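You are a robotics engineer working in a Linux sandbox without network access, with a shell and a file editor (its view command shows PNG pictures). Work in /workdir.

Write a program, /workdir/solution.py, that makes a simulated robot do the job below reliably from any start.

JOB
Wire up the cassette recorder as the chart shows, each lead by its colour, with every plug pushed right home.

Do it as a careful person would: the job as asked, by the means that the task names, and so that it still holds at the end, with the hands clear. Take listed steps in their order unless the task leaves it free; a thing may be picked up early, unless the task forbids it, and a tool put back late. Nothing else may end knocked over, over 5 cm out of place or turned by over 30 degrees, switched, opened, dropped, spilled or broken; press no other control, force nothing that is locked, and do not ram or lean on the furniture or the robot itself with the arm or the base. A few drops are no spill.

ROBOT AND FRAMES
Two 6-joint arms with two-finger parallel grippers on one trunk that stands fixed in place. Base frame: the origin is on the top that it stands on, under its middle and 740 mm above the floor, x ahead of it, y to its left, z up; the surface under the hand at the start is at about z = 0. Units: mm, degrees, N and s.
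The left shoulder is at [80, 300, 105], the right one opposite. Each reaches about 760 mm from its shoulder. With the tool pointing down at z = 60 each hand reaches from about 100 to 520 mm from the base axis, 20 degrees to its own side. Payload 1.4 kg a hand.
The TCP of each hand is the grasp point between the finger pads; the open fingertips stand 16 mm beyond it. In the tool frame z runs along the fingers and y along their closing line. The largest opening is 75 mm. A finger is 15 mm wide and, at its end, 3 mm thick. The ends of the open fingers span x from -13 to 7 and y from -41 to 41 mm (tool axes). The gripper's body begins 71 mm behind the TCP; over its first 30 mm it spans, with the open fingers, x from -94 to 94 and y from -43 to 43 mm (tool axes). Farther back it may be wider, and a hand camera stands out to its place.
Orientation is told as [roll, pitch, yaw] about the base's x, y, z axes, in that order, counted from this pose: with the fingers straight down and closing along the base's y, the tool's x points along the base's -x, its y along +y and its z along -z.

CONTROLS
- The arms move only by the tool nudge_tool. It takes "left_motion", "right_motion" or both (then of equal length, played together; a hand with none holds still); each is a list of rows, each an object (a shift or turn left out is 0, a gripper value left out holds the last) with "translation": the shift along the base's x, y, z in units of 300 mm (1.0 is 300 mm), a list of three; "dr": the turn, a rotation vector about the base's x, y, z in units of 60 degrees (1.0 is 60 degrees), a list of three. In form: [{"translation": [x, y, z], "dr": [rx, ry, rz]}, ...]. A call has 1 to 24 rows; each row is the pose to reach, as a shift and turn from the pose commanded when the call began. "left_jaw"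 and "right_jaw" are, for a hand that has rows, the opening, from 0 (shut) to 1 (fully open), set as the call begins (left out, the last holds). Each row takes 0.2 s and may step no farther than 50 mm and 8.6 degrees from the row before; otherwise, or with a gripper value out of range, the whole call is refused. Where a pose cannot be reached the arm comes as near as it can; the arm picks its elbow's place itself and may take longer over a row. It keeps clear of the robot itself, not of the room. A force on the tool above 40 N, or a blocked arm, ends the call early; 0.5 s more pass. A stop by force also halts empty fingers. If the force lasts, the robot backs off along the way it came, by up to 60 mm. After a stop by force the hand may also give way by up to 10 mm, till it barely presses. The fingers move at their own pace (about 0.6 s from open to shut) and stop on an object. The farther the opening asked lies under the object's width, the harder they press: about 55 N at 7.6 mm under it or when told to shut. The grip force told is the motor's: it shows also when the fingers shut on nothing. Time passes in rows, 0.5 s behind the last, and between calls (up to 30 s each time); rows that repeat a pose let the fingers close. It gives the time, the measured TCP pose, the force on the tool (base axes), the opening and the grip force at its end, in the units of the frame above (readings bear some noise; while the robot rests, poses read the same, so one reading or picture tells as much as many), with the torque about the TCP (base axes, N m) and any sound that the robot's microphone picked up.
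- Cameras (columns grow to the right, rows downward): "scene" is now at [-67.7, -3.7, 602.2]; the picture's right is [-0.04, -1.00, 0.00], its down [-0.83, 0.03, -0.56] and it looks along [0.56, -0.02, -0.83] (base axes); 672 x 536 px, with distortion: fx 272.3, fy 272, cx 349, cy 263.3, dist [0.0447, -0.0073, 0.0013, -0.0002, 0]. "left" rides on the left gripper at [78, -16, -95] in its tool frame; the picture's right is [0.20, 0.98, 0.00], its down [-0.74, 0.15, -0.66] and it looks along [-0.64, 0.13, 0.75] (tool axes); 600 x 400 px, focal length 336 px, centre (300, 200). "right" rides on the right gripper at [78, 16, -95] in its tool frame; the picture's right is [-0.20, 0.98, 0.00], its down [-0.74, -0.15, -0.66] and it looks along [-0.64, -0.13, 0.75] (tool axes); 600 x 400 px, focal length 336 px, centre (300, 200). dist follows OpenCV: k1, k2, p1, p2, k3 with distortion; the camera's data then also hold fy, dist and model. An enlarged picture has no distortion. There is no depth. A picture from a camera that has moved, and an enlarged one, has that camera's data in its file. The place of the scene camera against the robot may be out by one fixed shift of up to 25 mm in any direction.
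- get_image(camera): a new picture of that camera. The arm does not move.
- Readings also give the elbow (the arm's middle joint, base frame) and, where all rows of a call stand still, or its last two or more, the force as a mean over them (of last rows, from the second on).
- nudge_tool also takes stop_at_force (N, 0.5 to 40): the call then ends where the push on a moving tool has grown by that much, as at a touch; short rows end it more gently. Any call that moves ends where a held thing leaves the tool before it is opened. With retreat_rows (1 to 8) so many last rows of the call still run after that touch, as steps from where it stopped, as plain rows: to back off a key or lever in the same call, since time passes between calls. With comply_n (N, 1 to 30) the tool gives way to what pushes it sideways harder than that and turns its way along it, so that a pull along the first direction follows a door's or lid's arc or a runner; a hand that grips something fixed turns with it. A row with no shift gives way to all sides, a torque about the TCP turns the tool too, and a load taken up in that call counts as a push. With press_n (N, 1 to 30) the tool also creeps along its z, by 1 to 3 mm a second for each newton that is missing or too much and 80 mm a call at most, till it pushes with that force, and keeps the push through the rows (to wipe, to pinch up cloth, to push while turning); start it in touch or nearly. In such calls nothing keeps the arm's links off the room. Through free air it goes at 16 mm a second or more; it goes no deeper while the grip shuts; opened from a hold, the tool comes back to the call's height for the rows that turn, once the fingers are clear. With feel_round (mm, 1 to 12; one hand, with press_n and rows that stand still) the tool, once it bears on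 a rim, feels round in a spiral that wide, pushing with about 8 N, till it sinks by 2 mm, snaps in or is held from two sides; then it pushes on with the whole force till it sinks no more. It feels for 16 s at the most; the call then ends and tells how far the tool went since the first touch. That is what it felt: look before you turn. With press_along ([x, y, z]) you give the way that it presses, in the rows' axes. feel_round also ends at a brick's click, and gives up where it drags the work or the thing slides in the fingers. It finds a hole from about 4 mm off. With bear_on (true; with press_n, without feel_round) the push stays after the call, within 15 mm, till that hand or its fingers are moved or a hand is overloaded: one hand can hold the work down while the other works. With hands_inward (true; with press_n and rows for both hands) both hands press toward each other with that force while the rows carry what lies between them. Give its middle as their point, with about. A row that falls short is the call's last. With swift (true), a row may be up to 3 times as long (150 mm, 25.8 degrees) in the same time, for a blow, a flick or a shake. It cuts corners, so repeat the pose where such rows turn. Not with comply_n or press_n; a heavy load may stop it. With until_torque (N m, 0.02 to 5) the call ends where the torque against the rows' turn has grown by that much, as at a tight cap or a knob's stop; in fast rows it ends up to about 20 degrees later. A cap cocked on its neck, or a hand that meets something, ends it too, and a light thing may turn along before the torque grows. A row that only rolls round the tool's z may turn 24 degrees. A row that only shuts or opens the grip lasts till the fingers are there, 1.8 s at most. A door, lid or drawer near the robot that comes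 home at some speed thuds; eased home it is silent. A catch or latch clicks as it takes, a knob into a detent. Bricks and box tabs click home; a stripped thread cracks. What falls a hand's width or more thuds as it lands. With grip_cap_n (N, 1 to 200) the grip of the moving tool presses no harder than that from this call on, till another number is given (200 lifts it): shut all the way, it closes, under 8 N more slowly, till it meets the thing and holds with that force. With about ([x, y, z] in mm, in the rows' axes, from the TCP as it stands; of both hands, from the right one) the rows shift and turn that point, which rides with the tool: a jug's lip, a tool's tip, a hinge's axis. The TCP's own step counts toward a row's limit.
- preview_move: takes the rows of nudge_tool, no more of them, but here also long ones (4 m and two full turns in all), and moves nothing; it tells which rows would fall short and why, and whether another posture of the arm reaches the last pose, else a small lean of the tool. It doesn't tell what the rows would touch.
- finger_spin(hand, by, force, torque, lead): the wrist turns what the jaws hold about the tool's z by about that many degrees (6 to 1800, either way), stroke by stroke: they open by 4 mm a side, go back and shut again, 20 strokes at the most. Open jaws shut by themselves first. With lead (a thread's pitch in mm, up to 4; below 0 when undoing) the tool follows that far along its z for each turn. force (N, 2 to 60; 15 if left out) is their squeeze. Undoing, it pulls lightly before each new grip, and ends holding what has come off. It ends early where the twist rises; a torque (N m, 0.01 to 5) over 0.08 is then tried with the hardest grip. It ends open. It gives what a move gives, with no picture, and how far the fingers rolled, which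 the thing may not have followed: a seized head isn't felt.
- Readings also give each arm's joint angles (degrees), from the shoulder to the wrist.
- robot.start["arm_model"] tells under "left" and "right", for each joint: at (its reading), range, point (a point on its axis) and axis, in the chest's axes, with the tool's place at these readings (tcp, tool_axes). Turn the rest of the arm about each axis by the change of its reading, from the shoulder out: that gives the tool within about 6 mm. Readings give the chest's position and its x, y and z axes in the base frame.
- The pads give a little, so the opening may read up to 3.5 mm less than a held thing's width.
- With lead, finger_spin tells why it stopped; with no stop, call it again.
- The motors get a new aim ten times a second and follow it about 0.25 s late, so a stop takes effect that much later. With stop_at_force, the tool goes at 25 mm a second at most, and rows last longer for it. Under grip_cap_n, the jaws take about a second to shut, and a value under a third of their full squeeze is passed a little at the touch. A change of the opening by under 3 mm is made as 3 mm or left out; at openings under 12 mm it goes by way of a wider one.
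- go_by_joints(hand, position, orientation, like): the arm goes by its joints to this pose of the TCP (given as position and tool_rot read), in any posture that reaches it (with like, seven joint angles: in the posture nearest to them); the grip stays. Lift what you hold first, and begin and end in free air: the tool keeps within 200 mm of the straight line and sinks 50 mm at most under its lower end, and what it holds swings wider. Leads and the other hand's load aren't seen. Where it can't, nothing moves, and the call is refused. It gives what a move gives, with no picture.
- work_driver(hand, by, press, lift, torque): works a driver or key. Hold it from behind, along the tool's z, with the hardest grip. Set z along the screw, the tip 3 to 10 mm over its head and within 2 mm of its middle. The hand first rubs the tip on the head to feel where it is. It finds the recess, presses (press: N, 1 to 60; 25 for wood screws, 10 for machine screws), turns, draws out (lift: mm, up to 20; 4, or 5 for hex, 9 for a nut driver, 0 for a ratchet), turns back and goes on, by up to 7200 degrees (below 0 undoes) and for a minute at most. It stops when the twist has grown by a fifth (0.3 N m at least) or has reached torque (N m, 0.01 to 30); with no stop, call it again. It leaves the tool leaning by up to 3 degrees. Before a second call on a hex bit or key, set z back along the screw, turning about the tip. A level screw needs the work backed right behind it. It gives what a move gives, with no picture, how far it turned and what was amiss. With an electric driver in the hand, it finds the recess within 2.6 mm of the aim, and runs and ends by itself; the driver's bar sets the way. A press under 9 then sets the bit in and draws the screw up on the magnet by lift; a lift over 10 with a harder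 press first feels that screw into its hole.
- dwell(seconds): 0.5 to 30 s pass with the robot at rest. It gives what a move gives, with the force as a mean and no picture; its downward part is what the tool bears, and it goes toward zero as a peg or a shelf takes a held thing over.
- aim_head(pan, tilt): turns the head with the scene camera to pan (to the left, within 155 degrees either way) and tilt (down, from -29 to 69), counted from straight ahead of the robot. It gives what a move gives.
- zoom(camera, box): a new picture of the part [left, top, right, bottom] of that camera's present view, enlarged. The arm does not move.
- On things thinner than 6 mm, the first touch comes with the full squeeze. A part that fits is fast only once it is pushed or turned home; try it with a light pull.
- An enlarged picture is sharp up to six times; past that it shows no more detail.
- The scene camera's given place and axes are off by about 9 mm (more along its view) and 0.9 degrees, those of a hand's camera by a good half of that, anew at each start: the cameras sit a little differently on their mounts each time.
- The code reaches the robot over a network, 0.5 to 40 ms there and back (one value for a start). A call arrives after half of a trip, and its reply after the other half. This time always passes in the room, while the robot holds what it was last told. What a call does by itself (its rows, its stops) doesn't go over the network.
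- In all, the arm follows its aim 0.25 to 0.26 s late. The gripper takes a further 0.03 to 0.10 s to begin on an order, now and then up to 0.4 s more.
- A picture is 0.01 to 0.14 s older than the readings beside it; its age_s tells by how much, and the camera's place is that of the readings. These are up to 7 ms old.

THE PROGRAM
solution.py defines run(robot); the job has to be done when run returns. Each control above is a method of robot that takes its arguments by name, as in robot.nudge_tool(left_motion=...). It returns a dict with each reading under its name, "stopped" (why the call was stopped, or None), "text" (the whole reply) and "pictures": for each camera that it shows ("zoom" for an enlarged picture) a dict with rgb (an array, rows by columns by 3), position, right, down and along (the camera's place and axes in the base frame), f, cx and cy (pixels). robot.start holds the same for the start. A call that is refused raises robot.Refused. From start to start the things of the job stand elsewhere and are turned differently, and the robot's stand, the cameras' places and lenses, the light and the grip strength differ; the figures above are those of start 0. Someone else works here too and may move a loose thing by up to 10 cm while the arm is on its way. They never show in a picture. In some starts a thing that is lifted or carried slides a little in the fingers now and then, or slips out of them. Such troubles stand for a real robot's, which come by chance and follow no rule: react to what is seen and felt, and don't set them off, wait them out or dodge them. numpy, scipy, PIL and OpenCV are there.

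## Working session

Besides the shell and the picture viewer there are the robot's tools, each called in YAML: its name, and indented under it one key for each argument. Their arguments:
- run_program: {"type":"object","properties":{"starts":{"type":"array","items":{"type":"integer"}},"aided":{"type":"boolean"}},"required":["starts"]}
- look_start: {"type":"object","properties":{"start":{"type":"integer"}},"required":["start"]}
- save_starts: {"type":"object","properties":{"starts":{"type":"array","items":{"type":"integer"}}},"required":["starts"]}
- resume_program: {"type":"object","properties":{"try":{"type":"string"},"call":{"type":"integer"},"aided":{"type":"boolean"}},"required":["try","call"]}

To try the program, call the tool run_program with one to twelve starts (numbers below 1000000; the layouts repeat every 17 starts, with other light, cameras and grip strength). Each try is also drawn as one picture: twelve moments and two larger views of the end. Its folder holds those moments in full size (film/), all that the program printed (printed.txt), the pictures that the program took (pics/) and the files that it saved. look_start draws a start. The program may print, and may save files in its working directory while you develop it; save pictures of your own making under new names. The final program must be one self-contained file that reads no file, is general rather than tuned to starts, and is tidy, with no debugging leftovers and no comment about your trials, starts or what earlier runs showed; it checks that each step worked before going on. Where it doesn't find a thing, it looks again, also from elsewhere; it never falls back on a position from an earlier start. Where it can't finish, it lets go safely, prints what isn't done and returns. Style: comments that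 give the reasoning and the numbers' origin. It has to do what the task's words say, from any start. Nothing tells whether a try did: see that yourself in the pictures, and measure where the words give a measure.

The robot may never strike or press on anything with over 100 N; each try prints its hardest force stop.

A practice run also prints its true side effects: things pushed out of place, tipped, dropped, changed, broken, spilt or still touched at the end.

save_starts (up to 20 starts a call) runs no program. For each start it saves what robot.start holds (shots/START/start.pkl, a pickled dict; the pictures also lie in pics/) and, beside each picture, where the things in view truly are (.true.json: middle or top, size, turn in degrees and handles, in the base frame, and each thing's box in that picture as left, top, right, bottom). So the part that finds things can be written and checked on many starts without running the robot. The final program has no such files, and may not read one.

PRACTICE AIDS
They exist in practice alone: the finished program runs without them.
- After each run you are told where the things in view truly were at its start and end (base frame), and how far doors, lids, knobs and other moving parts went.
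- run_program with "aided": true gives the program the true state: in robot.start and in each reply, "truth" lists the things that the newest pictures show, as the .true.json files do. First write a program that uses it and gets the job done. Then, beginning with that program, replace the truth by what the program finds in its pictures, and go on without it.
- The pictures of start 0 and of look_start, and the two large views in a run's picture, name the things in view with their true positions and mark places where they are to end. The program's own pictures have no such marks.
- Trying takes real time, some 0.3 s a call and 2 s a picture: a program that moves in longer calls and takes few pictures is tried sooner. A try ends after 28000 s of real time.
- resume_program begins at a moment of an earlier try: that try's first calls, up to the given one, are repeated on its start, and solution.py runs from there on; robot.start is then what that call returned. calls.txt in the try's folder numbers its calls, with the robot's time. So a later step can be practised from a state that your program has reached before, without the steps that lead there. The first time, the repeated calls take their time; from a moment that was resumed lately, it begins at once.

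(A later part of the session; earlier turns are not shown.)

```bash
cd /workdir && cat src/p7_job.py dbg.py
```

```text
# ---------------------------------------------------------------- the job

# With less lean the fingers' flare meets the devices' top edges before a plug is home; from 50
# degrees on the camera would meet the table.
LEAN = 46.0
JAW = 21.0  # 4.5 mm of play to each side of a plug, yet narrow enough to pass between cables
HIGH = 150.0  # the TCP's height on its way, over the devices' tops
PINCH = 4.0  # N; a plug in this grip turns and slides under a few newtons
PUSH = 32.0  # N; plugs need up to about 25
STEPS = 32  # twelve plugs, and some to be moved aside or tried again


def raised(pose, height):
    return Pose(pose.R, pose.p + height * Z)


def overhead(pose):
    return Pose(pose.R, [*pose.p[:2], HIGH])


def grip_at(along, lean, flip=0):
    """The tool in a plug's frame, with its fingertips that far along and level with the underside."""
    R = tool_axes(lean, flip)
    corners = np.array([[6, 0, 16], [-4.5, 0, 16]]) @ R.T
    return Pose(R, along * X - corners.mean(0) * [1, 1, 0] - (RADIUS + corners[:, 2].min()) * Z)


GRIP = grip_at(-17.5, LEAN)  # on the body's back half, which leaves the front clear of the devices


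class Job:
    def __init__(self, robot):
        self.robot = robot
        self.hands = [Hand(robot, "left"), Hand(robot, "right")]
        self.table = self.outlook = None
        self.misses = []  # where attempts on loose plugs failed: (colour, place)
        self.spots = []  # where plugs were laid down: (socket, place)
        self.drawn = []  # where cables were taken to draw a plug back: (socket, place)
        self.presses = [0] * len(SOCKETS)  # how often each seated plug was taken again
        self.moves = [0] * len(SOCKETS)  # how often each plug was moved aside since it was last tried
        self.carried = None  # the grip on a plug that is off the table and out of its socket

    def prepare(self):
        for hand in self.hands:
            hand.calibrate()
            x, y, _ = hand.arm.read.p
            hand.arm.move(Pose(tool_axes(20, 0), [min(x, 300), y, 170]))
            hand.park()
        for pan in (0, -12, 12):
            self.robot.aim_head(pan=pan, tilt=52)
            camera = View.of(self.robot.get_image(camera="scene")["pictures"]["scene"])
            pose = find_rack([scene_zoom(self.robot, camera, [370, y, 20], 250) for y in (280, -40, -340)])
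            if pose:
                views = [scene_zoom(self.robot, camera.at(pose), [0, y, 65], 150) for y in (235, 0, -235)]
                pose = refine_scene_pose(views, pose)
            if pose:
                break
        else:
            raise GiveUp("the devices were not found")
        self.camera = camera.at(pose)
        faces = Faces([view.at(pose) for view in views])
        rack = camera.pose @ pose.inv()
        for hand in self.hands:
            hand.faces, hand.base = faces, Pose(turn(rotvec(rack.R) * Z), rack.p * [1, 1, 0]).inv()
            # The scene camera may be out by 25 mm, so each hand first looks from well away.
            for y in (130, 60, 200):
                pose = Pose(tool_axes(LEAN, 0), [-90, y * hand.out, 100])
                if hand.arm.reaches([hand.aim_for(overhead(pose)), hand.aim_for(pose)]):
                    hand.go(overhead(pose), step=45)
                    hand.go(pose)
                    hand.look()
                    hand.go(overhead(pose))
                if hand.looks:
                    break
            else:
                raise GiveUp(f"the {hand.side} hand's camera did not find the devices")
            hand.park()

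    def survey(self):
        for again in (False, True):
            views = [scene_zoom(self.robot, self.camera, [-110, y, 10], 175) for y in (375, 125, -125, -375)]
            self.table = Table(views)
            self.outlook = Outlook(self.table.loose, self.table.leads)
            if len(self.table.gaps) + len(self.table.loose) == len(SOCKETS) or again:
                break
            for hand in self.hands:  # an arm or its shadow may hide a plug
                hand.park(wider=80)
        DBG('table', self.table, None, None)

    def proud(self):
        """The sockets whose plugs aren't home.  Home plugs read up to 0.4 mm, rarely more, and those
        short of their detent 3 mm or more; what lies between is settled by one more press."""
        return [socket for socket, gap in self.table.gaps.items() if gap > (1.5 if self.presses[socket] else 0.7)]

    def work(self):
        self.prepare()
        self.survey()
        for _ in range(STEPS):
            if not (any(self.press_again(socket) for socket in self.proud()) or self.next_plug()):
                break
            self.survey()

    def undone(self):
        return [f"the {COLOUR[socket]} plug is not home in {name}" for socket, name in enumerate(SOCKET_NAMES)
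                if not self.table or socket not in self.table.gaps or socket in self.proud()]

    # ------------------------------------------------------------ choosing

    def failures(self, socket, plug):
        return sum(colour == COLOUR[socket] and np.linalg.norm(place - plug.p) < 20 for colour, place in self.misses)

    def hand_for(self, poses, hands=None, own=None, jaw=JAW):
        """The hand that can come down to each of these poses in turn without meeting anything."""
        if min(pose.R[1, 1] for pose in poses) < np.cos(np.radians(130)):  # as far as the wrist rolls
            return None
        if min(self.table.clearance(raised(pose, z), jaw, own) for pose in poses for z in (0, 30, 60)) < 3:
            return None
        side = np.mean([self.hands[0].base.inv()(pose.p)[1] for pose in poses])
        for hand in hands or self.hands[::1 if side > 0 else -1]:
            path = [overhead(poses[0])]
            # Each pose is asked for 8 mm nearer to the robot as well, to leave room for corrections.
            for pose in poses:
                path += [raised(pose, 60), pose, Pose(pose.R, pose.p - 8 * X), raised(pose, 60)]
            if hand.arm.reaches([hand.aim_for(pose) for pose in path + [overhead(poses[-1])]]):
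                return hand
        return None

    def carrier(self, socket, plug):
        """The hand that can take a plug as it lies and bring it to the socket."""
        return self.hand_for([plug @ GRIP, in_socket(socket, 26) @ GRIP]) if abs(yaw_of(plug)) < 85 else None

    def next_plug(self):
        """Connect the plug that leaves the others lying best, or first move one that is, or would
        come to be, under a cable.  Tells whether there was anything to try."""
        outlook = self.outlook
        failed = {socket: self.failures(socket, plug) for socket, plug in outlook.loose.items()}
        extra = {socket: 0.25 * failed[socket] + 0.7 * self.table.riders(socket) for socket in failed}
        for risk, order in sorted(outlook.orders(), key=lambda option: option[0] + extra[option[1][0]]):
            socket, plug = order[0], outlook.loose[order[0]]
            if failed[socket] >= 8:
                continue
            hand = self.carrier(socket, plug)
            DBG('plan', None, None, (COLOUR[socket], plug.p, round(yaw_of(plug)), socket, hand and hand.side, round(float(outlook.covered(socket)), 2), int(failed[socket]), order, round(float(risk), 2)))
            # After two failures, too, the plug is taken another way and laid elsewhere.
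            hard = outlook.covered(socket) > 0.9 and self.moves[socket] < 2 or failed[socket] % 3 == 2
            if (hard or not hand) and self.move_aside(socket, order, risk + 0.5 if hand else np.inf):
                return True
            if not hand and self.draw_back(socket):
                return True
            if hand:
                for k, other in enumerate(order[1:], 1):
                    then = min(outlook.risk(other, frozenset(order[:n])) for n in (1, k))
                    if then > max(0.6, outlook.risk(other) + 0.2) and not self.moves[other]:
                        if self.move_aside(other, order, risk - 0.3):
                            return True
                self.moves[socket] = 0
                self.attempt(self.connect, hand, socket, plug)
                return True
        # A plug that isn't seen may lie on the board, under the sockets.
        return any(self.draw_back(socket) for socket in COLOUR if socket not in self.table.gaps)

    def free_spots(self, socket, plug, order, worst=np.inf, least_way=0):
        """Poses on the table from which the plug could be connected in that order with less than the
        worst risk for the whole job: the best first, and 20 mm apart."""
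        other, spots = self.outlook.pose(PARTNER[socket], frozenset()), []
        leads = {pair: points for pair, points in self.table.leads.items() if socket not in pair}
        for x, apart in itertools.product(range(-50, -126, -15), range(40, 201, 10)):
            y = other.p[1] + apart * np.sign(PARTNER[socket] - socket)
            way = np.linalg.norm(plug.p[:2] - [x, y])
            if way < least_way or abs(y) > 345:
                continue
            outlook = Outlook(relaid(self.table.loose, socket, x, y), leads)
            spot = outlook.loose[socket]
            # Its cable comes to lie over the others; over one that hangs close behind, it tips the plug.
            risk = outlook.total(order) + cover(spot, outlook.around(socket), slope=3) / 2
            tried = sum(s == socket and np.linalg.norm(place - spot.p) < 20 for s, place in self.spots)
            if risk < worst:
                spots.append((risk + way / 300 + 0.2 * (tried + self.failures(socket, spot)), spot))
        kept = []
        for _, spot in sorted(spots, key=lambda pair: pair[0]):
            if all(np.linalg.norm(spot.p - better.p) > 20 for better in kept):
                kept.append(spot)
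                if self.carrier(socket, spot):
                    yield spot

    def other_grips(self, socket, plug):
        """Ways to take a plug only to move it: a hand, the plug as the fingers will turn it, the grip
        and the opening.  The fingers may stand steeper, and close wherever the other leads leave room,
        down to the strain relief.  Closing 35 degrees askew, they turn the plug square to themselves."""
        around = self.outlook.around(socket)[:, :2]

        def hindered(along):
            return np.exp(-np.linalg.norm(around - plug(along * X)[:2], axis=1).min() / 15) + abs(along + 15) / 100
        places = np.roll(sorted((-15, -6, -23, -33), key=hindered), -(self.failures(socket, plug) // 3))
        for along, skew in itertools.product(places, (0, -35 * np.sign(yaw_of(plug)))):
            yaw, jaw = yaw_of(plug) + skew, JAW + 10 * bool(skew)
            taken = lying(*(plug(along * X) - along * heading(yaw))[:2], yaw)
            for lean, flip, hand in itertools.product((25, LEAN, 0, -25), (0, 180), self.hands):
                grip = grip_at(along, lean, flip)
                if self.hand_for([taken @ grip], [hand], jaw=jaw):
                    yield hand, taken, grip, jaw

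    def move_aside(self, socket, order, worst):
        """Lay a plug in a better place, if there is one."""
        plug = self.table.loose[socket]
        spots = list(itertools.islice(self.free_spots(socket, plug, order, worst, least_way=18), 4))
        for hand, taken, grip, jaw in itertools.islice(self.other_grips(socket, plug), 6 if spots else 0):
            # Where the wrist can't turn the plug all the way, it turns it by half.
            for spot, share in itertools.product(spots, (0, 0.5)):
                goal = lying(*spot.p[:2], yaw_of(spot) + share * (yaw_of(taken) - yaw_of(spot)))
                if self.hand_for([taken @ grip, goal @ grip], [hand]):
                    DBG('shift', None, None, (socket, hand.side, plug.p[:2], round(yaw_of(plug)), goal.p[:2], round(yaw_of(goal)), round(grip(16 * Z)[0]), rotvec(grip.R @ TOOL_DOWN)[1:].round(), jaw))
                    self.moves[socket] += 1
                    self.attempt(self.shift, hand, socket, plug, taken, grip, jaw, goal)
                    return True
        return False

    def draw_back(self, socket):
        """Draw a plug that the fingers can't get at away from the devices by its cable."""
        plug, around = self.outlook.pose(socket, frozenset()), self.outlook.around(socket)[:, :2]
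        back, points = plug(-(BODY + RELIEF) * X)[:2], self.table.leads[WIRING[COLOUR[socket]]][:-20, :2]
        ways = np.linalg.norm(points - back, axis=1)
        room = np.linalg.norm(points[:, None] - around, axis=2).min(1).clip(0, 18)
        tried = [np.linalg.norm(points - place[:2], axis=1) < 15 for s, place in self.drawn if s == socket]
        merit = np.where((ways > 12) & (ways < 110), room - ways / 25 - 8 * np.sum(tried, 0), -np.inf)
        for _ in range(8 if len(tried) < 4 else 0):
            if not np.isfinite(merit.max(initial=-np.inf)):
                break
            near = np.linalg.norm(points - points[merit.argmax()], axis=1) < 10
            merit[near], place = -np.inf, points[near].mean(0)
            along, ahead = np.linalg.svd(points[near] - place)[2][0], unit(back - place)
            yaw = np.degrees(np.arctan2(*(along * np.sign(along @ ahead))[::-1]))
            cable, goal = lying(*place, yaw), lying(*place - 45 * unit(ahead + [1, 0]), yaw)
            for lean, flip in itertools.product((25, 0, -25), (0, 180)):
                grip = grip_at(0, lean, flip)
                hand = self.hand_for([cable @ grip, goal @ grip])
                if hand:
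                    DBG('draw', None, None, (socket, hand.side, place, round(yaw), goal.p[:2], lean, flip, round(room[near].max())))
                    self.drawn.append((socket, place))
                    self.attempt(self.drag, hand, socket, plug, cable @ grip, goal @ grip)
                    return True
        return False

    def press_again(self, socket):
        """Press a proud plug; if that was tried, something is caught behind it, so take it out again."""
        plug = in_socket(socket, self.table.gaps[socket])
        hand = self.presses[socket] < 5 and self.hand_for([plug @ GRIP], own=socket)
        DBG('proud', None, None, (socket, hand and hand.side, self.presses[socket]))
        if hand:
            self.attempt(self.reseat, hand, socket, plug, self.presses[socket] % 2 == 1)
            self.presses[socket] += 1
        return bool(hand)

    # ------------------------------------------------------------ doing

    def attempt(self, action, hand, socket, plug, *details):
        """Do something with a plug, then let go and park the hand whatever came of it."""
        self.carried = None
        try:
            done = action(hand, socket, plug, *details)
        except Stopped:
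            done = False
        if not done:
            self.misses.append((COLOUR[socket], plug.p))
        try:
            if self.carried and hand.holding:
                self.lay_aside(hand, socket, plug)
        except Stopped:
            pass
        for back in (6, 0, -6):
            try:
                hand.set_jaw(JAW + 4)
                pose = hand.pose.nudged([-back, 0, 0, 0, 0, 0])
                hand.go(raised(pose, 30), step=15)
                hand.go(overhead(pose), step=45)
                break
            except Stopped:
                pass
        hand.park()

    def grasp(self, hand, pose, jaw=JAW, rise=0):
        """Shut the fingers at that pose, on something that may lie higher by that rise.  Tells whether
        they hold anything."""
        hand.go(overhead(pose), step=45, jaw=jaw)
        seen = False
        for height in (70, 30):
            hand.settle(raised(pose, height))
            seen = hand.look() or seen
        # Turned far aside, the camera doesn't see the devices, and the fingers may be 4 mm farther out.
        doubt = 0 if seen else 4
        hand.arm.settle(hand.aim_for(raised(pose, 16 + doubt)), jaw=jaw + 2 * doubt)
        # Aiming 4 mm under the table lays the fingertips on it with a few newtons.
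        depth = 4 + doubt if pose.p[2] < SOCKET_Z else 0
        hand.arm.creep([hand.aim_for(raised(pose, z)) for z in np.linspace(14 + doubt, rise - 2 if rise else -depth, 10)])
        if rise:
            # A tipped plug would be held askew.  Pinched lightly and pressed on the table, it turns flat.
            hand.set_jaw(0, squeeze=PINCH)
            DBG('pinch', None, None, (round(rise, 1), round(hand.pose.p[2] - pose.p[2], 1), hand.arm.width, hand.arm.reply[hand.side + '_grasp_force']))
            hand.arm.creep([hand.pushing(raised(pose, z), 16 * Z, force, -Z) for z, force in
                            zip(np.linspace(rise, -rise, 16).clip(0), np.linspace(0, 16, 16).clip(0, 10))])
        DBG('down', None, None, ((hand.pose.p - pose.p) @ turn(yaw_of(Pose(pose.R @ turn(90 * Z).T, pose.p)) * Z + 90 * Z), hand.arm.force, seen))
        hand.set_jaw(0)
        DBG('width', None, None, hand.arm.width)
        return hand.holding

    def lift(self, hand, socket, plug, grip, height):
        """Raise a plug, but first slide it out from under any cable or plug that it would hook."""
        self.carried, around = grip, self.outlook.around(socket)

        def hooking(slide):
            x, y, _ = (plug.inv()(around) - slide).T
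            gap = np.hypot(np.maximum(abs(x + 10) - 24, 0), y).min()  # from its axis, pin to relief
            return np.exp(-max(gap - 6, 0) / 6) + abs(slide[0]) / 150 + abs(slide[1]) / 80
        slides = np.array(list(itertools.product(range(-40, 31, 10), range(-30, 31, 10), [0])))
        for slide in sorted(slides, key=hooking)[:25]:
            pose = Pose(plug.R, plug(slide)) @ grip
            path = [hand.aim_for(raised(pose, z)) for z in (0, height)]
            if plug(slide)[0] < -44 and self.table.clearance(pose, JAW) > 3 and hand.arm.reaches(path):
                break
        else:
            pose = plug @ grip
        DBG('slide', None, None, slide, quiet=not slide.any())
        hand.go(raised(pose, 4), step=8)
        hand.go(raised(pose, height), step=12)

    def put_down(self, hand, socket, spot):
        pose = spot @ self.carried
        self.spots.append((socket, spot.p))
        hand.go(Pose(pose.R, [*pose.p[:2], hand.pose.p[2]]), step=20)
        hand.settle(raised(pose, 16), step=10)
        hand.arm.creep([hand.aim_for(raised(pose, z)) for z in np.linspace(14, -1, 8)])
        self.carried = None

    def lay_aside(self, hand, socket, plug):
        """Lay a plug that could not be connected on a free spot, to be taken afresh."""
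        tool = hand.pose
        hand.go(Pose(tool.R, [min(tool.p[0], -65), *tool.p[1:]]), step=10)
        hand.go(Pose(tool.R, [*hand.pose.p[:2], 70]), step=15)
        spots = self.free_spots(socket, plug, [socket])
        spots = (spot for spot in spots if self.hand_for([spot @ self.carried], [hand]))
        spot = next(spots, lying(-75, tool.p[1], 0))
        DBG('aside', None, None, (socket, spot.p[:2], round(yaw_of(spot))))
        self.put_down(hand, socket, spot)

    def shift(self, hand, socket, plug, taken, grip, jaw, spot):
        # Wider than the plug's corners, the fingers have pinched a cable along with it.
        if not self.grasp(hand, taken @ grip, jaw) or hand.arm.width > 13.5 + jaw - JAW:
            return False
        self.lift(hand, socket, taken, grip, 40)
        self.put_down(hand, socket, spot)
        return True

    def drag(self, hand, socket, plug, start, end):
        if not self.grasp(hand, start) or hand.arm.width > 6.5:  # more than one cable
            return False
        hand.set_jaw(0, squeeze=PINCH)  # a cable that is held fast slips before it pulls on a socket
        hand.go(raised(start, 4))
        hand.go(raised(end, 4), step=8)
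        return True

    def connect(self, hand, socket, plug):
        pitch = self.table.pitches[socket]
        if not (self.grasp(hand, plug @ GRIP, rise=pitch and tipped(pitch)(-15 * X)[2]) and hand.holding_body):
            return False
        # A plug with some way to go is carried over the cables that hang from the sockets.
        over, pin = 28 * (abs(plug.p[1] - SOCKET_Y[socket]) > 25), pin_size(COLOUR[socket])[0]
        self.lift(hand, socket, plug, GRIP, SOCKET_Z - RADIUS + over)
        held = GRIP.inv()
        hand.go(raised(in_socket(socket, pin + 22), over) @ GRIP, step=20)
        hand.look()
        for offset in ((0, 0), (0, 0), (0, 1.5), (0, -1.5), (1.5, 0), (-1.5, 0)):
            hand.settle(in_socket(socket, pin + 11) @ held.inv(), step=15)
            held = hand.held(COLOUR[socket], GRIP.inv())
            if not held or self.table.clearance(in_socket(socket) @ held.inv(), 2 * RADIUS) < 2:
                return False  # the plug was taken badly or has slid in the fingers
            seat = Pose(np.eye(3), SOCKETS[socket] + [0, *offset])
            if not self.line_up(hand, held, pin, seat):
                return False
            if self.enter(hand, held, pin, seat):
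                self.carried = None
                if self.push_home(hand, held, pin, socket) < pin - 5:
                    return True
                self.pull_out(hand, held, pin, socket, pin - 5)  # the pin bears on the hole's rim
                return False
        return False

    def line_up(self, hand, held, pin, seat):
        """Bring the pin's tip to 3 mm before the hole.  It fails where a cable holds the hand back."""
        hand.look()
        for start in (-9, -4, -4):
            hand.arm.creep([hand.aim_for(Pose(seat.R, seat.p + (depth - pin) * X) @ held.inv())
                            for depth in np.linspace(start, -3, 8)])
            if not hand.look():
                return False
            off = np.linalg.norm((hand.pose(held(pin * X)) - seat.p)[1:])
            DBG('line', None, None, hand.pose(held(pin * X)) - seat.p)
            if off < 1.2:
                break
            hand.arm.aim = hand.arm.read
        return off < 2.5

    def enter(self, hand, held, pin, seat):
        """Bring the pin into the hole with a few newtons.  Tells whether it went in."""
        def tool(depth):
            return Pose(seat.R, seat.p + (depth - pin) * X) @ held.inv()
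        tip = held(pin * X)
        hand.arm.creep([hand.pushing(tool(depth), tip, max(depth, 0) / 2) for depth in np.linspace(-3, 7, 14)])
        reached = (hand.sighted() or hand.pose)(tip) - seat.p
        DBG('enter', None, None, (reached, hand.arm.force))
        # A pin that bears on the front reads up to 1.2 mm deep, and one in the hole 2 mm or more.
        if reached[0] > 1.8 and np.linalg.norm(reached[1:]) < 2.5:
            return True
        hand.arm.creep([hand.pushing(tool(depth), tip, min(depth, 0) / 5) for depth in np.linspace(5, -9, 10)])
        return False

    def push_home(self, hand, held, pin, socket):
        """Push harder step by step, till one step after the plug is seen home.  Gives the gap left."""
        home, tip = in_socket(socket) @ held.inv(), held(pin * X)
        log = []  #DBG
        force, gap = 4, pin
        while force < PUSH:
            was_home = gap < 1.5
            hand.arm.send([hand.pushing(home, tip, force + more) for more in (1, 2, 3, 4)])
            force += 4
            if force >= 16:
                gap = -(hand.sighted() or hand.pose)(held.p)[0]
                log.append(f"{force}/{-hand.arm.force[0]:.0f}N:{gap:.1f}")  #DBG
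            if was_home and not self.presses[socket] or -hand.arm.force[0] > 33:
                break
        DBG('push', None, None, ' '.join(log))
        hand.arm.send([hand.pushing(home, tip, eased) for eased in np.linspace(force, 2, 7)])
        return gap

    def pull_out(self, hand, held, pin, socket, gap):
        # With more than 11 N the wrist would spring down to the table as the plug comes free.
        gaps = np.r_[np.full(6, gap), np.linspace(gap, pin + 12, 12)]
        pulls = np.r_[np.linspace(2, 11, 6), np.linspace(11, 0, 12)]
        hand.arm.creep([hand.pushing(in_socket(socket, step) @ held.inv(), held(pin * X), -force)
                        for step, force in zip(gaps, pulls)])
        if (hand.sighted() or hand.pose)(held.p)[0] < -pin:
            self.carried = GRIP
        else:
            hand.go(in_socket(socket, gap) @ held.inv(), step=5)
        DBG('pull', None, None, (hand.pose(held.p), bool(self.carried)))

    def reseat(self, hand, socket, plug, pull):
        if not (self.grasp(hand, plug @ GRIP) and hand.holding_body and hand.look()):
            return False
        held, pin = hand.pose.inv() @ plug, pin_size(COLOUR[socket])[0]
        if pull:
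            self.pull_out(hand, held, pin, socket, -plug.p[0])
        else:
            self.push_home(hand, held, pin, socket)
        return True


def run(robot):
    job, reasons = Job(robot), []
    try:
        job.work()
    except GiveUp as reason:
        reasons.append(str(reason))
    except Stopped:
        reasons.append("an arm was stopped")
    reasons += job.undone()
    print(f"Not finished: {'; '.join(reasons)}." if reasons else "All six leads are plugged in and home.")


import pickle, sys
np.set_printoptions(precision=1, suppress=True, linewidth=200)
_N = [0]
_LOG = open('log.txt', 'w')
def DBG(tag, a, pose, info, quiet=False):
    _N[0] += 1
    name = f'd{_N[0]:04d}_{tag}'
    if tag == 'table':
        im = np.clip(a.image, 0, 255).astype(np.uint8).copy()
        for c, p in a.loose.items():
                cv2.arrowedLine(im, tuple(TABLE_GRID.pixel(p(-26 * X)).astype(int)), tuple(TABLE_GRID.pixel(p(14 * X)).astype(int)), (255, 0, 255), 1)
        for P in a.leads.values():
            for q in TABLE_GRID.pixel(P[P[:, 2] > 12][::3]).astype(int): cv2.circle(im, tuple(q.tolist()), 0, (0, 255, 255))
        cv2.imwrite(name + '.jpg', im[:, :, ::-1])
        info = ('gaps', ' '.join(f'{k}:{v:.1f}' for k, v in sorted(a.gaps.items())), 'poses', ' '.join(f'{k}@{p.p[0]:.0f}/{p.p[1]:.0f}/{yaw_of(p):.0f}/{a.pitches[k]}' for k, p in sorted(a.loose.items())), 'loose', len(a.loose))
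    elif tag == 'held':
        view, colour = (a.view, a.colour) if tag != 'held' else a
        ok, jpg = cv2.imencode('.png', np.clip(view.rgb, 0, 255).astype(np.uint8))
        pickle.dump((colour, jpg, view.f, view.centre, view.pose.R, view.pose.p, pose.R, pose.p), open(name + '.pkl', 'wb'))
    if not quiet or tag == 'lying':
        print(_N[0], tag, str(info).replace('array', '').replace('np.float64', '').replace("'", ''), file=_LOG, flush=True)
TEST = None
_run = run
def run(robot):
    if robot.start['time_s'] > 0.05:
        global find_rack, refine_scene_pose
        known = Pose(*pickle.load(open('/workdir/v/pose.pkl', 'rb')))
        find_rack, refine_scene_pose = (lambda views: known), (lambda views, pose: known)
        r = robot.get_image(camera='right'); l = robot.get_image(camera='left')
        start = {**robot.start, **l, 'pictures': {'left': l['pictures']['left'], 'right': r['pictures']['right']}}
        if 'arm_model' not in start:
            start['arm_model'] = pickle.load(open('/workdir/shots/0/start.pkl', 'rb'))['arm_model']
        class R:
            def __getattr__(s, k): return getattr(robot, k)
        w = R(); w.start = start
        return _run(w)
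    _run(robot)
```

```bash
cd /workdir && cat src/p3_plugs.py src/p6_table.py
```

```text
# ---------------------------------------------------------------- the plugs
# Plug frame: the origin in the middle of the body's front, x along the pin.

BODY, RELIEF, RADIUS = 28.0, 10.0, 6.0  # lengths of body and strain relief; half the body's width
# log(red / green) and log(blue / green), as measured on the leads; black and white share "grey".
TINTS = {"table": (0.36, -0.35), "grey": (0, 0), "blue": (-0.41, 0.55), "red": (1.05, -0.13),
         "yellow": (0.08, -1.05), "green": (-0.6, -0.5)}


def tint_gaps(rgb):
    """How far each pixel's tint lies from each of the known ones."""
    level = np.log(rgb + 12)
    tint = level[..., [0, 2]] - level[..., 1:2]
    return {name: np.linalg.norm(tint - np.float32(value), axis=-1) for name, value in TINTS.items()}


def likeness(rgb, colour):
    """From 0 to 1, how much each pixel looks like that colour rather than another or the table."""
    gaps = tint_gaps(rgb)
    own = gaps.pop(colour if colour in TINTS else "grey")
    like = np.clip(0.5 + (np.min(list(gaps.values()), 0) - own) / 0.4, 0, 1)
    if colour not in TINTS:
        bright = np.clip((grey(rgb) - 100) / 50, 0, 1)
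        like *= bright if colour == "white" else 1 - bright
    return like.astype(np.float32)


def pin_size(colour):
    """The pin's length and half width: the black lead has stubby power plugs."""
    return (10.0, 2.5) if colour == "black" else (14.0, 1.6)


def plug_edges(colour, eye, spacing):
    """Points that far apart on the edges that are seen from that place in the plug frame: the
    points, the edges' directions, and each one's kind (the part's number on an outline, -1 inside)."""
    length, thick = pin_size(colour)
    # Pin, body and strain relief: the number of sides, and (x, half width) from front to back.
    parts = [(16, [(length - 0.5, 0.8 * thick), (0, thick)]),
             (8, [(0, 5.1), (-1, RADIUS), (1 - BODY, RADIUS), (-BODY, 5.1)]),
             (16, [(-BODY, 4.15), (-BODY - RELIEF, 2.95)])]
    solids, found = [], []
    for number, (sides, profile) in enumerate(parts):
        angles = (np.arange(sides) + 0.5) * 2 * np.pi / sides
        ring = np.column_stack([0 * angles, np.cos(angles), np.sin(angles)]) / np.cos(angles[0])
        corners = np.array([x * X + half * ring for x, half in profile])
        nexts = np.roll(corners, -1, 1)
        normals = unit(np.cross(corners[1:] - corners[:-1], nexts[:-1] - corners[:-1]))
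        normals = np.concatenate([[0 * ring + X], normals, [0 * ring - X]])
        levels = (normals * np.concatenate([corners[:1], corners])).sum(-1)
        seen = normals @ eye > levels
        solids.append((normals.reshape(-1, 3), levels.ravel()))
        for j, k in np.ndindex(corners.shape[:2]):
            edges = [(nexts[j, k], seen[j, k], seen[j + 1, k])]
            if j + 1 < len(corners) and (sides == 8 or seen[j + 1, k] != seen[j + 1, k - 1]):
                edges.append((corners[j + 1, k], seen[j + 1, k], seen[j + 1, k - 1]))
            for end, one, other in edges:
                start = corners[j, k]
                count = round(np.linalg.norm(np.cross(end - start, unit(start - eye))) / spacing + 0.3)
                inside = one and other or (number, j) == (2, 0)
                for share in (np.arange(count if one or other else 0) + 0.5) / max(count, 1):
                    found.append([*start + share * (end - start), *unit(end - start),
                                  -1 if inside else number, number])
    found = np.array(found)
    rays = found[:, None, :3] + np.arange(0.5, 50)[:, None] * unit(eye - found[:, None, :3])
    for number, (normals, levels) in enumerate(solids):
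        clear = (found[:, 7] == number) | ~(rays @ normals.T < levels).all(-1).any(-1)
        found, rays = found[clear], rays[clear]
    return found[:, :3], found[:, 3:6], found[:, 6]


class PlugFit:
    """Scores poses of a plug of one colour by how its edges lie on those of a picture."""

    def __init__(self, view, colour, guess):
        self.view = view
        self.points, self.along, self.kind = plug_edges(colour, guess.inv()(view.pose.p), 1.5)
        self.scale = view.f / np.linalg.norm(guess.p - view.pose.p)  # pixels for a millimetre
        self.colour = colour

    def blur(self, mm):
        """Judge edges over this width: wide to search, narrow to measure."""
        self.gap = max(mm * self.scale, 1.0)
        smooth = cv2.GaussianBlur(self.view.rgb, (0, 0), 0.6 * self.gap)
        self.image = np.dstack([np.log(smooth + 20), likeness(smooth, self.colour)])

    def score(self, pose, shifts=np.zeros((1, 3))):
        points = pose(self.points)
        pixels = self.view.project(points)
        normal = unit(self.view.project(points + self.along @ pose.R.T) - pixels)[:, ::-1] * [1, -1]
        axis = self.view.project(pose(self.points * X * 0.8 - 2 * X))
        normal *= self.gap * np.sign(((pixels - axis) * normal).sum(1))[:, None]
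        pixels = self.view.project(points + shifts[:, None])
        outer, inner = sample(self.image, pixels + normal), sample(self.image, pixels - normal)
        step = np.linalg.norm((outer - inner)[..., :3], axis=-1)
        outline = np.tanh(step / 0.6) * (0.3 + 0.7 * inner[..., 3]) + 0.5 * (inner - outer)[..., 3]
        crease = 0.4 * np.tanh(step / 0.25) * np.minimum(inner, outer)[..., 3]
        pin = 0.6 * np.tanh(step / 0.6)
        return np.where(self.kind < 0, crease, np.where(self.kind == 0, pin, outline)).mean(-1)

    def polish(self, pose, moves):
        """The best pose nearby and its score.  Each move is a first step (shift and turn) to try."""
        moves = np.array(moves, float)

        def cost(amounts):
            return -self.score(pose.nudged(amounts @ moves))[0]
        simplex = np.vstack([np.zeros(len(moves)), np.eye(len(moves))])
        best = minimize(cost, simplex[0], method="Nelder-Mead",
                        options={"initial_simplex": simplex, "xatol": 0.03, "fatol": 1e-3})
        pose = pose.nudged(best.x @ moves)
        return pose, self.score(pose)[0]


def lying(x, y, yaw):
    return Pose(turn(yaw * Z), [x, y, RADIUS])


def plug_guesses(like, grid):
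    """Rough poses of plugs in a colour's map of the table, with how well each one matches."""
    solid = cv2.blur(like, (9, 9))  # cables, 4 mm thick, stay under a half in this
    spots = np.argwhere((solid == ndimage.maximum_filter(solid, 5)) & (solid > 0.7))[:, ::-1]
    body = [(x, y, 1 / 27) for x in range(-26, 0, 3) for y in (-4.5, 0, 4.5)]
    relief = [(x, y, 0.5 / 9) for x in (-30, -33, -36) for y in (-2, 0, 2)]
    beside = [(x, y, -1 / 22) for x in range(-38, 5, 4) for y in (-9.5, 9.5)]
    ahead = [(x, y, -0.5 / 9) for x in (4, 7, 10) for y in (-4, 0, 4)]
    marks = np.array(body + relief + beside + ahead) + [BODY / 2, 0, 0]
    yaws = np.arange(-180, 180, 7.5)
    turned = np.array([marks * [1, 1, 0] @ turn(yaw * Z).T for yaw in yaws])
    shifts = np.array(list(itertools.product(range(-10, 11, 2), range(-10, 11, 2), [0])))
    guesses, tried = [], []
    for spot in grid.point(spots[np.argsort(-solid[spots[:, 1], spots[:, 0]])]):
        if len(tried) < 30 and all(np.linalg.norm(spot - other) > 9 for other in tried):
            tried.append(spot)
            scores = sample(like, grid.pixel(spot + shifts[:, None, None] + turned)) @ marks[:, 2]
            scores -= 0.1 * (abs(yaws) > 110)  # where both ends look alike, it points to the devices
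            shift, yaw = np.unravel_index(scores.argmax(), scores.shape)
            front = spot + shifts[shift] + BODY / 2 * heading(yaws[yaw])
            guesses.append((scores.max(), lying(*front[:2], yaws[yaw])))
    kept = []
    for score, pose in sorted(guesses, key=lambda guess: -guess[0]):
        if score > 0.7 and all(np.linalg.norm(middle(pose) - middle(other)) > 12 for _, other in kept):
            kept.append((score, pose))
    return kept


def middle(plug):
    return plug(-BODY / 2 * X)


def yaw_of(plug):
    return np.degrees(np.arctan2(plug.R[1, 0], plug.R[0, 0]))


def crop(view, point, half_width):
    """The part of a view that shows that much to each side of a point."""
    half = int(view.f * half_width / np.linalg.norm(point - view.pose.p)) + 4
    corner = view.project(point).astype(int) - half
    rgb = sample(view.rgb, corner + np.dstack(np.indices((2 * half,) * 2)[::-1]))
    return View(rgb, view.f, view.centre - corner, view.pose)


def best_crop(views, point):
    return crop(max(views, key=lambda view: view.margin(view.project(point))), point, 45)


def tipped(pitch):
    """A plug with its back raised by its cable and its front rim or pin on the table, in the frame of
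    one that lies flat."""
    sin, cos = np.sin(np.radians(pitch)), np.cos(np.radians(pitch))
    return Pose(turn(pitch * Y), [BODY / 2 * (cos - 1), 0, max(RADIUS * cos, 1.6 + 14 * sin) - RADIUS])


def fit_lying(views, colour, guess, pitch=0):
    """A plug's pose on the table from the scene camera's views and a rough one, as if it were laid flat
    from that pitch; and the score."""
    view, pose = best_crop(views, middle(guess)), guess @ tipped(pitch)
    pose = Pose(pose.R, pose.p + view.hit(view.project(middle(guess)), 2, middle(pose)[2]) - middle(pose))
    fit = PlugFit(view, colour, pose)
    for width in (1.5, 0.5):
        fit.blur(width)
        pose, score = fit.polish(pose, [[1, 0, 0, 0, 0, 0], [0, 1, 0, 0, 0, 0], [0, 0, 0, 0, 0, 3]])
    return pose @ tipped(pitch).inv(), score - 0.0012 * pitch  # in doubt, it lies flat


def fit_seated(views, colour, socket):
    """How far a plug's body stands off that socket, or None if no plug of that colour is in it."""
    guess = Pose(np.eye(3), SOCKETS[socket] - 4 * X)
    fit = PlugFit(best_crop(views, middle(guess)), colour, guess)
    fit.blur(1.0)
    shifts = np.arange(-11, 6, 0.5)[:, None] * X
    pose = Pose(guess.R, guess.p + shifts[fit.score(guess, shifts).argmax()])
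    fit.blur(0.4)
    pose, score = fit.polish(pose, [[0.5, 0, 0, 0, 0, 0], [0, 0.3, 0, 0, 0, 0], [0, 0, 0, 0, 0, 1]])
    back = pose([(x, y, 0) for x in np.arange(-BODY - 6, -BODY + 8, 2) for y in (-2, 0, 2)])
    share = sample(fit.image[..., 3], fit.view.project(back)).mean()
    DBG('seat', fit, pose, (socket, round(-pose.p[0], 1), round(float(score), 2), round(float(share), 2)), quiet=score < .15 or share < .6)
    # The black plugs' front edge hardly shows on the dark sockets, and they read 0.9 mm too deep.
    gap = 0.9 * (colour == "black") - pose.p[0]
    # With less than 3 mm of its pin in, a plug falls out; what looks so lies under the socket.
    return gap if score > 0.2 and share > 0.6 and gap < pin_size(colour)[0] - 3 else None


# ---------------------------------------------------------------- what lies on the table

# The chart's sockets for each lead, counted from the left.
WIRING = {"blue": (0, 3), "white": (1, 4), "red": (2, 5), "yellow": (6, 9), "black": (7, 10), "green": (8, 11)}
COLOUR = {socket: colour for colour, pair in WIRING.items() for socket in pair}
PARTNER = {socket: sum(pair) - socket for pair in WIRING.values() for socket in pair}
TABLE_GRID = Grid([-12, 540, 8], -Y, -X, (1080, 330), 1.0)
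CABLE = 300.0  # a lead's length between its strain reliefs


def gripper_points(jaw):
    """Points on the gripper's hull in the tool frame.  The flare's slope was found by touch."""
    points = []
    for z in np.arange(16, -101, -6.0):
        share = min((16 - z) / 80, 1)
        half = np.interp(z, [-64, -20, 16], [45, jaw / 2 + 11.8, jaw / 2 + 3])
        points += itertools.product(np.linspace(-4.5 - 90 * share, 6 + 30 * share, 6), (-half, 0, half), [z])
    points += itertools.product((57, 99), (-37, 0, 37), (-116, -80))  # the camera
    points += itertools.product((-40, 0, 40), (-40, 0, 40), (-130, -160, -190))  # the wrist
    return np.array(points)


def in_socket(socket, gap=0.0):
    return Pose(np.eye(3), SOCKETS[socket] - gap * X)


def lead_points(one, other):
    """Points along a lead whose plugs have these poses, from one's front to the other's.  The cable is
    stiff enough to form a bow, and from a socket it sinks to the table within about 130 mm."""
    t = np.linspace(0, 1, 60)[:, None]
    ends = [plug(-(BODY + RELIEF) * X) for plug in (one, other)]
    inward, bows = (ends[1] - ends[0]) / 5, np.arange(20, 300, 8.0)[:, None, None]
    knots = [ends[0], ends[0] - bows * one.R[:, 0] + inward, ends[1] - bows * other.R[:, 0] - inward, ends[1]]
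    paths = sum(weight * t ** k * (1 - t) ** (3 - k) * knots[k] for k, weight in enumerate((1, 3, 3, 1)))
    path = paths[abs(np.linalg.norm(np.diff(paths, axis=1), axis=2).sum(1) - CABLE).argmin()]
    share = np.maximum(1 - CABLE * t / 130, 0)
    path[:, 2:] = ends[0][2] * share + ends[1][2] * share[::-1]
    body = np.arange(0, -BODY - RELIEF, -5)[:, None] * X
    return np.vstack([one(body), path, other(body[::-1])])


class Table:
    """The plugs, cables and other things as the scene camera's views show them (rack frame)."""

    def __init__(self, views):
        self.camera = views[0]
        image, seen = TABLE_GRID.paint(views)
        seen[0] = False  # beyond the grid's first row lies the devices' board
        # Glare and shade turn patches of the table grey, but unlike a lead they have no sharp contrast.
        around = cv2.medianBlur(np.clip(image, 0, 255).astype(np.uint8), 41)
        contrast = np.linalg.norm(np.log((image + 12) / (around + 12.0)), axis=-1)
        # What is much wider than a plug is something else: a box, a book or one of the arms.
        other = ((likeness(image, "table") < 0.5) & seen).astype(np.uint8)
        bulk = cv2.morphologyEx(other, cv2.MORPH_OPEN, np.ones((25, 25), np.uint8))
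        self.bulk = cv2.dilate(bulk, np.ones((15, 15), np.uint8))
        weight = np.clip((contrast - 0.3) / 0.25, 0, 1).astype(np.float32) * (seen & (self.bulk == 0))
        self.likes = {colour: likeness(image, colour) * weight for colour in WIRING}
        self.gaps = {}  # for each socket with its plug in it, how far that stands off
        self.loose = {}  # for the other sockets, where their plugs lie
        self.pitches = {}  # and how far these are tipped
        for socket, colour in COLOUR.items():
            gap = fit_seated(views, colour, socket)
            if gap is not None:
                self.gaps[socket] = gap
                # Seen from above, the seated plug lies over the table too.
                ends = self.flattened(in_socket(socket, gap)([0 * X, -(BODY + RELIEF) * X]))
                cv2.line(self.likes[colour], *TABLE_GRID.pixel(ends).astype(int).tolist(), 0, 14)
        # These maps lack the thin fringes in which one colour mixes with the table's into another.
        self.solid = {colour: cv2.medianBlur(like, 5) for colour, like in self.likes.items()}
        for colour, pair in WIRING.items():
            self.find_loose(views, colour, [socket for socket in pair if socket not in self.gaps])
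        self.leads = {pair: self.trace(colour, pair) for colour, pair in WIRING.items()}
        self.image = image  #DBG

    def flattened(self, points):
        return self.camera.hit(self.camera.project(points), 2, TABLE_GRID.origin[2])

    def find_loose(self, views, colour, sockets):
        if not sockets:
            return
        # Where another cable crosses a plug, the plug is taken to go on underneath.
        like, others = self.likes[colour], np.max([self.solid[c] for c in WIRING if c != colour], 0)
        like = np.maximum(like, cv2.dilate(like, np.ones((5, 5), np.uint8)) * others)
        fits = []
        for rough, guess in plug_guesses(like, TABLE_GRID)[:5]:
            pose, fine = fit_lying(views, colour, guess)
            fits.append((rough + 2 * fine, pose))
        fits.sort(key=lambda fit: -fit[0])
        DBG('lying', None, None, (colour, len(sockets), [round(float(f[0]), 2) for f in fits]), quiet=True)
        # Plugs score from 1.4 to 2.6, even under a cable; the bends of a cable mostly stay under 1.
        plugs = [pose for score, pose in fits if score > 1.0][:len(sockets)]
        if len(plugs) == 1:
            sockets = sorted(sockets, key=lambda socket: abs(SOCKET_Y[socket] - plugs[0].p[1]))
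        # The left plug takes the left socket, so that the lead isn't twisted.
        for socket, plug in zip(sockets, sorted(plugs, key=lambda plug: -plug(-BODY * X)[1])):
            fits = {pitch: fit_lying(views, colour, plug, pitch) for pitch in range(0, 31, 6)}
            self.pitches[socket] = max(fits, key=lambda pitch: fits[pitch][1])
            self.loose[socket] = fits[self.pitches[socket]][0]

    def trace(self, colour, pair):
        """Points on a lead as it is seen, each at the height that its bow should have there."""
        bow = lead_points(*(self.loose.get(socket, in_socket(socket)) for socket in pair))
        points = TABLE_GRID.point(2 * np.argwhere(self.solid[colour][::2, ::2] > 0.5)[:, ::-1])
        for socket, plug in self.loose.items():
            if socket not in pair:  # other plugs' pins and highlights look white
                x, y, _ = plug.inv()(points).T
                points = points[(abs(x + 10) > 28) | (abs(y) > 7.5)]
        gaps = np.linalg.norm(points[:, None] - self.flattened(bow), axis=2)
        near = gaps.min(1) < 70
        points = self.camera.hit(self.camera.project(points[near]), 2, bow[gaps[near].argmin(1), 2:])
        return np.vstack([points, bow[:10], bow[-10:]])

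    def riders(self, socket):
        """How many loose plugs lie with their last stretch of cable across this plug's and would be
        carried along.  The cable underneath is the one that is cut in two in the picture."""
        def pieces(socket):
            labels = ndimage.label(self.solid[COLOUR[socket]] > 0.35, np.ones((3, 3)))[0]
            column, row = TABLE_GRID.pixel(self.loose[socket](-BODY * X)).astype(int).clip(0)
            return labels, labels[row, column], np.hypot(*(np.indices(labels.shape).T - [row, column]).T)
        labels, own, _ = pieces(socket)
        count = 0
        for other in self.loose:
            if COLOUR[other] != COLOUR[socket]:
                others, piece, ways = pieces(other)
                touched = set(labels[ndimage.binary_dilation((others == piece) & (ways < 90), iterations=4)]) - {0}
                count += bool(piece) and own in touched and len(touched) > 1
        return count

    def clearance(self, tool, jaw, own=None):
        """How far the gripper at that pose keeps from the devices, the plugs in them and other things."""
        points = tool(gripper_points(jaw))
        boxes = [((0, low, 0), (400, high, top)) for low, high, top in FACES]
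        boxes += [((-12, -343, 0), (400, 333, BOARD_TOP))]
        boxes += [((8, -190, 0), (55, -146, 200)), ((65, -999, 0), (400, 999, 999))]  # microphone, chart
        boxes += [((-12, 350, 0), (400, 999, 250)), ((-12, -999, 0), (400, -360, 250))]  # not looked at
        boxes += [(SOCKETS[socket] - [BODY + 4 + gap, RADIUS, RADIUS], SOCKETS[socket] + [0, RADIUS, RADIUS])
                  for socket, gap in self.gaps.items() if socket != own]
        low, high = np.array(boxes, float).transpose(1, 0, 2)[:, :, None]
        aside = points[(points[:, 2] < 200) & (abs(points[:, 1]) > 350) & (points[:, 0] > -230)]
        if len(aside) and sample(self.bulk, TABLE_GRID.pixel(aside)).any():
            return 0.0
        return np.linalg.norm(np.maximum(np.maximum(low - points, points - high), 0), axis=-1).min()


# ---------------------------------------------------------------- the order of the plugs
# The leads overlap, so each connected cable comes to lie across plugs that are still loose, and the
# fingers would catch it along with them.  The factors below were fitted to pictures of such leads.

def cover(plug, points, slope=1.0):
    """From 0 to 1, how much a lead with these points lies over a plug or in the way of the fingers."""
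    x, y, z = plug.inv()(points).T
    # The fingers come down behind x = -10 and slope up to the rear at 45 degrees.  Ahead of them only
    # what lies on the plug itself matters.
    lengthwise = np.maximum(-31 - slope * np.maximum(z, 0) - x, x - np.where(z > 15, -10, 12))
    sideways = abs(y) - np.where(x < -10, 12, 5)
    return np.exp(-np.hypot(np.maximum(lengthwise, 0), np.maximum(sideways, 0)).min() / 7)


def tethered(socket, x, y):
    """A plug at that place as the cable's spring turns it when the other end is in its socket."""
    side = np.sign(socket - PARTNER[socket])
    apart = side * (SOCKET_Y[PARTNER[socket]] - y)
    return lying(x, y, side * (45 + 0.727 * x - 0.415 * apart - 0.0025 * x * apart))


def dragged(socket, plug):
    """Where a plug comes to lie when the other end is put into its socket, to about 7 mm."""
    side, (x, y, _) = np.sign(socket - PARTNER[socket]), plug.p
    apart = side * (SOCKET_Y[PARTNER[socket]] - y)
    ahead, closer = 22.7 - 0.1 * x - 0.3 * min(apart, 100), 0.2 * x + 0.07 * apart - 3
    return tethered(socket, min(x + ahead, -26), y + side * closer)


def relaid(loose, socket, x, y):
    """The loose plugs after one of them has been laid at that place."""
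    other = PARTNER[socket]
    if other not in loose or socket not in loose:
        return {**loose, socket: tethered(socket, x, y)}
    # Both ends swing round as one goes ahead, and they splay as they are drawn apart.
    dx, dy, _ = [x, y, 0] - loose[socket].p
    swing = 0.37 * dx * np.sign(socket - other)
    return {**loose, socket: lying(x, y, yaw_of(loose[socket]) + swing + 0.24 * dy),
            other: lying(*loose[other].p[:2], yaw_of(loose[other]) + swing - 0.24 * dy)}


class Outlook:
    """Foresees how hard each loose plug is to take once certain sockets (done) have been served."""

    def __init__(self, loose, leads):
        self.loose, self.leads = loose, leads
        self.pose, self.bow, self.cover = map(functools.cache, (self.pose, self.bow, self.cover))

    def pose(self, socket, done):
        if socket in done or socket not in self.loose:
            return in_socket(socket)
        return dragged(socket, self.loose[socket]) if done else self.loose[socket]

    def bow(self, pair, done):
        return lead_points(*(self.pose(socket, done) for socket in pair))

    def in_the_way(self, socket, pair, done=frozenset()):
        """The points of a lead that may hinder this plug.  Of its own lead, those of the far end."""
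        if socket in pair:
            return self.bow(pair, done)[::1 if socket == pair[0] else -1][32:]
        return self.bow(pair, done) if done or pair not in self.leads else self.leads[pair]

    def around(self, socket):
        return np.vstack([self.in_the_way(socket, pair) for pair in WIRING.values()])

    def cover(self, socket, done, pair, pair_done):
        return cover(self.pose(socket, done), self.in_the_way(socket, pair, pair_done))

    def covered(self, socket, done=frozenset()):
        own = done & {PARTNER[socket]}
        return sum(self.cover(socket, own, pair, done & set(pair)) for pair in WIRING.values())

    def risk(self, socket, done=frozenset()):
        """A plug that lies across, up against the board or at the arms' near limit may need moving too."""
        plug = self.pose(socket, done & {PARTNER[socket]})
        across = np.interp(abs(yaw_of(plug)), [35, 80], [0, 0.6])
        placed = np.interp(plug.p[0], [-130, -95, -40, -25], [0.2, 0, 0, 0.3])
        return min(self.covered(socket, done), 1.3) + across + placed

    def total(self, order):
        return sum(self.risk(socket, frozenset(order[:k])) for k, socket in enumerate(order))

    def orders(self):
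        """For each plug that might go first, the least risk of the whole job and the order with it."""
        def starting_with(socket, done):
            risk, order = best(done | {socket})
            return risk + self.risk(socket, done), (socket,) + order

        @functools.cache
        def best(done):
            return min((starting_with(socket, done) for socket in self.loose if socket not in done), default=(0, ()))
        return [starting_with(socket, frozenset()) for socket in self.loose]
```

resume_program:
  try: "023_start22"
  call: 83

```text
start 22: the program ran to its end; ended at 93 s after 17 calls; force stops 0; side effects: black lead b is still touched; picture: runs/024_start22/film.png
truly, at the start (base frame, mm): white lead middle [166.0, 111.0, 4.0]; white plug middle [270.0, 127.0, 6.0], turned -99.0 degrees; white plug middle [250.0, 49.0, 7.0], turned -109.0 degrees; red lead middle [233.0, 46.0, 3.0]; red plug middle [333.0, 64.0, 6.0], turned -102.0 degrees; red plug middle [327.0, 4.0, 6.0], turned -96.0 degrees; blue lead middle [228.0, 268.0, 3.0]; blue plug middle [325.0, 298.0, 6.0], turned -90.0 degrees; blue plug middle [325.0, 238.0, 6.0], turned -90.0 degrees; green lead middle [241.0, -330.0, 3.0]; green plug middle [339.0, -302.0, 6.0], turned -92.0 degrees; green plug middle [338.0, -362.0, 6.0], turned -92.0 degrees; yellow lead middle [220.0, -69.0, 3.0]; yellow plug middle [319.0, -44.0, 6.0], turned -93.0 degrees; yellow plug middle [316.0, -104.0, 6.0], turned -93.0 degrees; black lead middle [203.0, -226.0, 3.0]
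truly, at the end (base frame, mm): white lead middle [166.0, 111.0, 4.0]; white plug middle [270.0, 127.0, 6.0], turned -99.0 degrees; white plug middle [250.0, 49.0, 7.0], turned -109.0 degrees; red lead middle [233.0, 46.0, 3.0]; red plug middle [333.0, 64.0, 6.0], turned -102.0 degrees; red plug middle [327.0, 4.0, 6.0], turned -96.0 degrees; blue lead middle [228.0, 268.0, 3.0]; blue plug middle [325.0, 298.0, 6.0], turned -90.0 degrees; blue plug middle [325.0, 238.0, 6.0], turned -90.0 degrees; green lead middle [278.0, -349.0, 15.0]; green plug middle [347.0, -296.0, 7.0], turned -82.0 degrees; green plug middle [393.0, -354.0, 38.0], turned -90.0 degrees; yellow lead middle [220.0, -69.0, 3.0]; yellow plug middle [319.0, -44.0, 6.0], turned -93.0 degrees; yellow plug middle [316.0, -104.0, 6.0], turned -93.0 degrees; black lead middle [202.0, -226.0, 3.0]
14.0]
right hand out of reach, approached as far as the arm can: row 10 (row 10: the arm would meet the robot's body; short by 9.0 mm and 3.0 degrees)
right joints allow a turn about the tool's z of: [70.0, -120.0]
chest position: [-0.0, -0.0, 105.0]
chest axes: [[1.0, 0.0, 0.0001], [0.0, 1.0, -0.0001], [-0.0001, 0.0001
[((10, 0, 0), 0)] OK
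[((-10, 0, 0), 0)] right hand would fall short: row 1 (row 1: the arm would meet the robot's body; short by 10.0 mm and 0.0 degrees; no clear posture reaches the last pose from here; it does with the tool turned by [-12.0, 0.0, -9.0] degrees about t
[((0, 10, 0), 0)] right hand would fall short: row 1 (row 1: the arm would meet the robot's body; short by 10.0 mm and 0.0 degrees; no clear posture reaches the last pose from here; it does with the tool turned by [-12.0, 0.0, -9.0] degrees about t
[((0, -10, 0), 0)] OK
[((0, 0, 10), 0)] right hand would fall short: row 1 (row 1: the arm would meet the robot's body; short by 10.0 mm and 0.0 degrees; no clear posture reaches the last pose from here; it does with the tool turned by [-8.0, 10.0, -7.0] degrees about t
[((0, 0, -10), 0)] OK
[((10, 0, 10), 0)] OK
[((5, 0, 10), 0)] OK
[((0, 0, 40), 0)] right hand would fall short: row 1 (row 1: the arm would meet the robot's body; short by 41.0 mm and 0.0 degrees; no clear posture reaches the last pose from here; it does with the tool turned by [-8.0, 10.0, -7.0] degrees about t
[((0, 0, 100), 0)] right hand would fall short: row 1 (row 1: the arm would meet the robot's body; short by 101.0 mm and 0.0 degrees; no clear posture reaches the last pose from here; it does with the tool turned by [-12.0, 0.0, -9.0] degrees about 
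[((0, 0, 0), 5)] OK
[((0, 0, 10), 5)] right hand would fall short: row 1 (row 1: the arm would meet the robot's body; short by 10.0 mm and 5.0 degrees; no clear posture reaches the last pose from here; it does with the tool turned by [-13.0, 0.0, -8.0] degrees about t
[((0, 0, 0), -5)] OK
[((0, 0, 10), -5)] right hand would fall short: row 1 (row 1: the arm would meet the robot's body; short by 10.0 mm and 5.0 degrees; no clear posture reaches the last pose from here; it does with the tool turned by [-11.0, 0.0, -10.0] degrees about 
[((10, 0, 0), 0), ((10, 0, 130), 0)] OK
[((20, 0, 10), 0), ((20, 0, 130), 0)] OK
[((0, 0, 10), 8), ((0, 0, 130), 8)] right hand would fall short: row 1, 2 (row 1: the arm would meet the robot's body; short by 9.0 mm and 7.0 degrees; another posture of the arm reaches the last pose)
```

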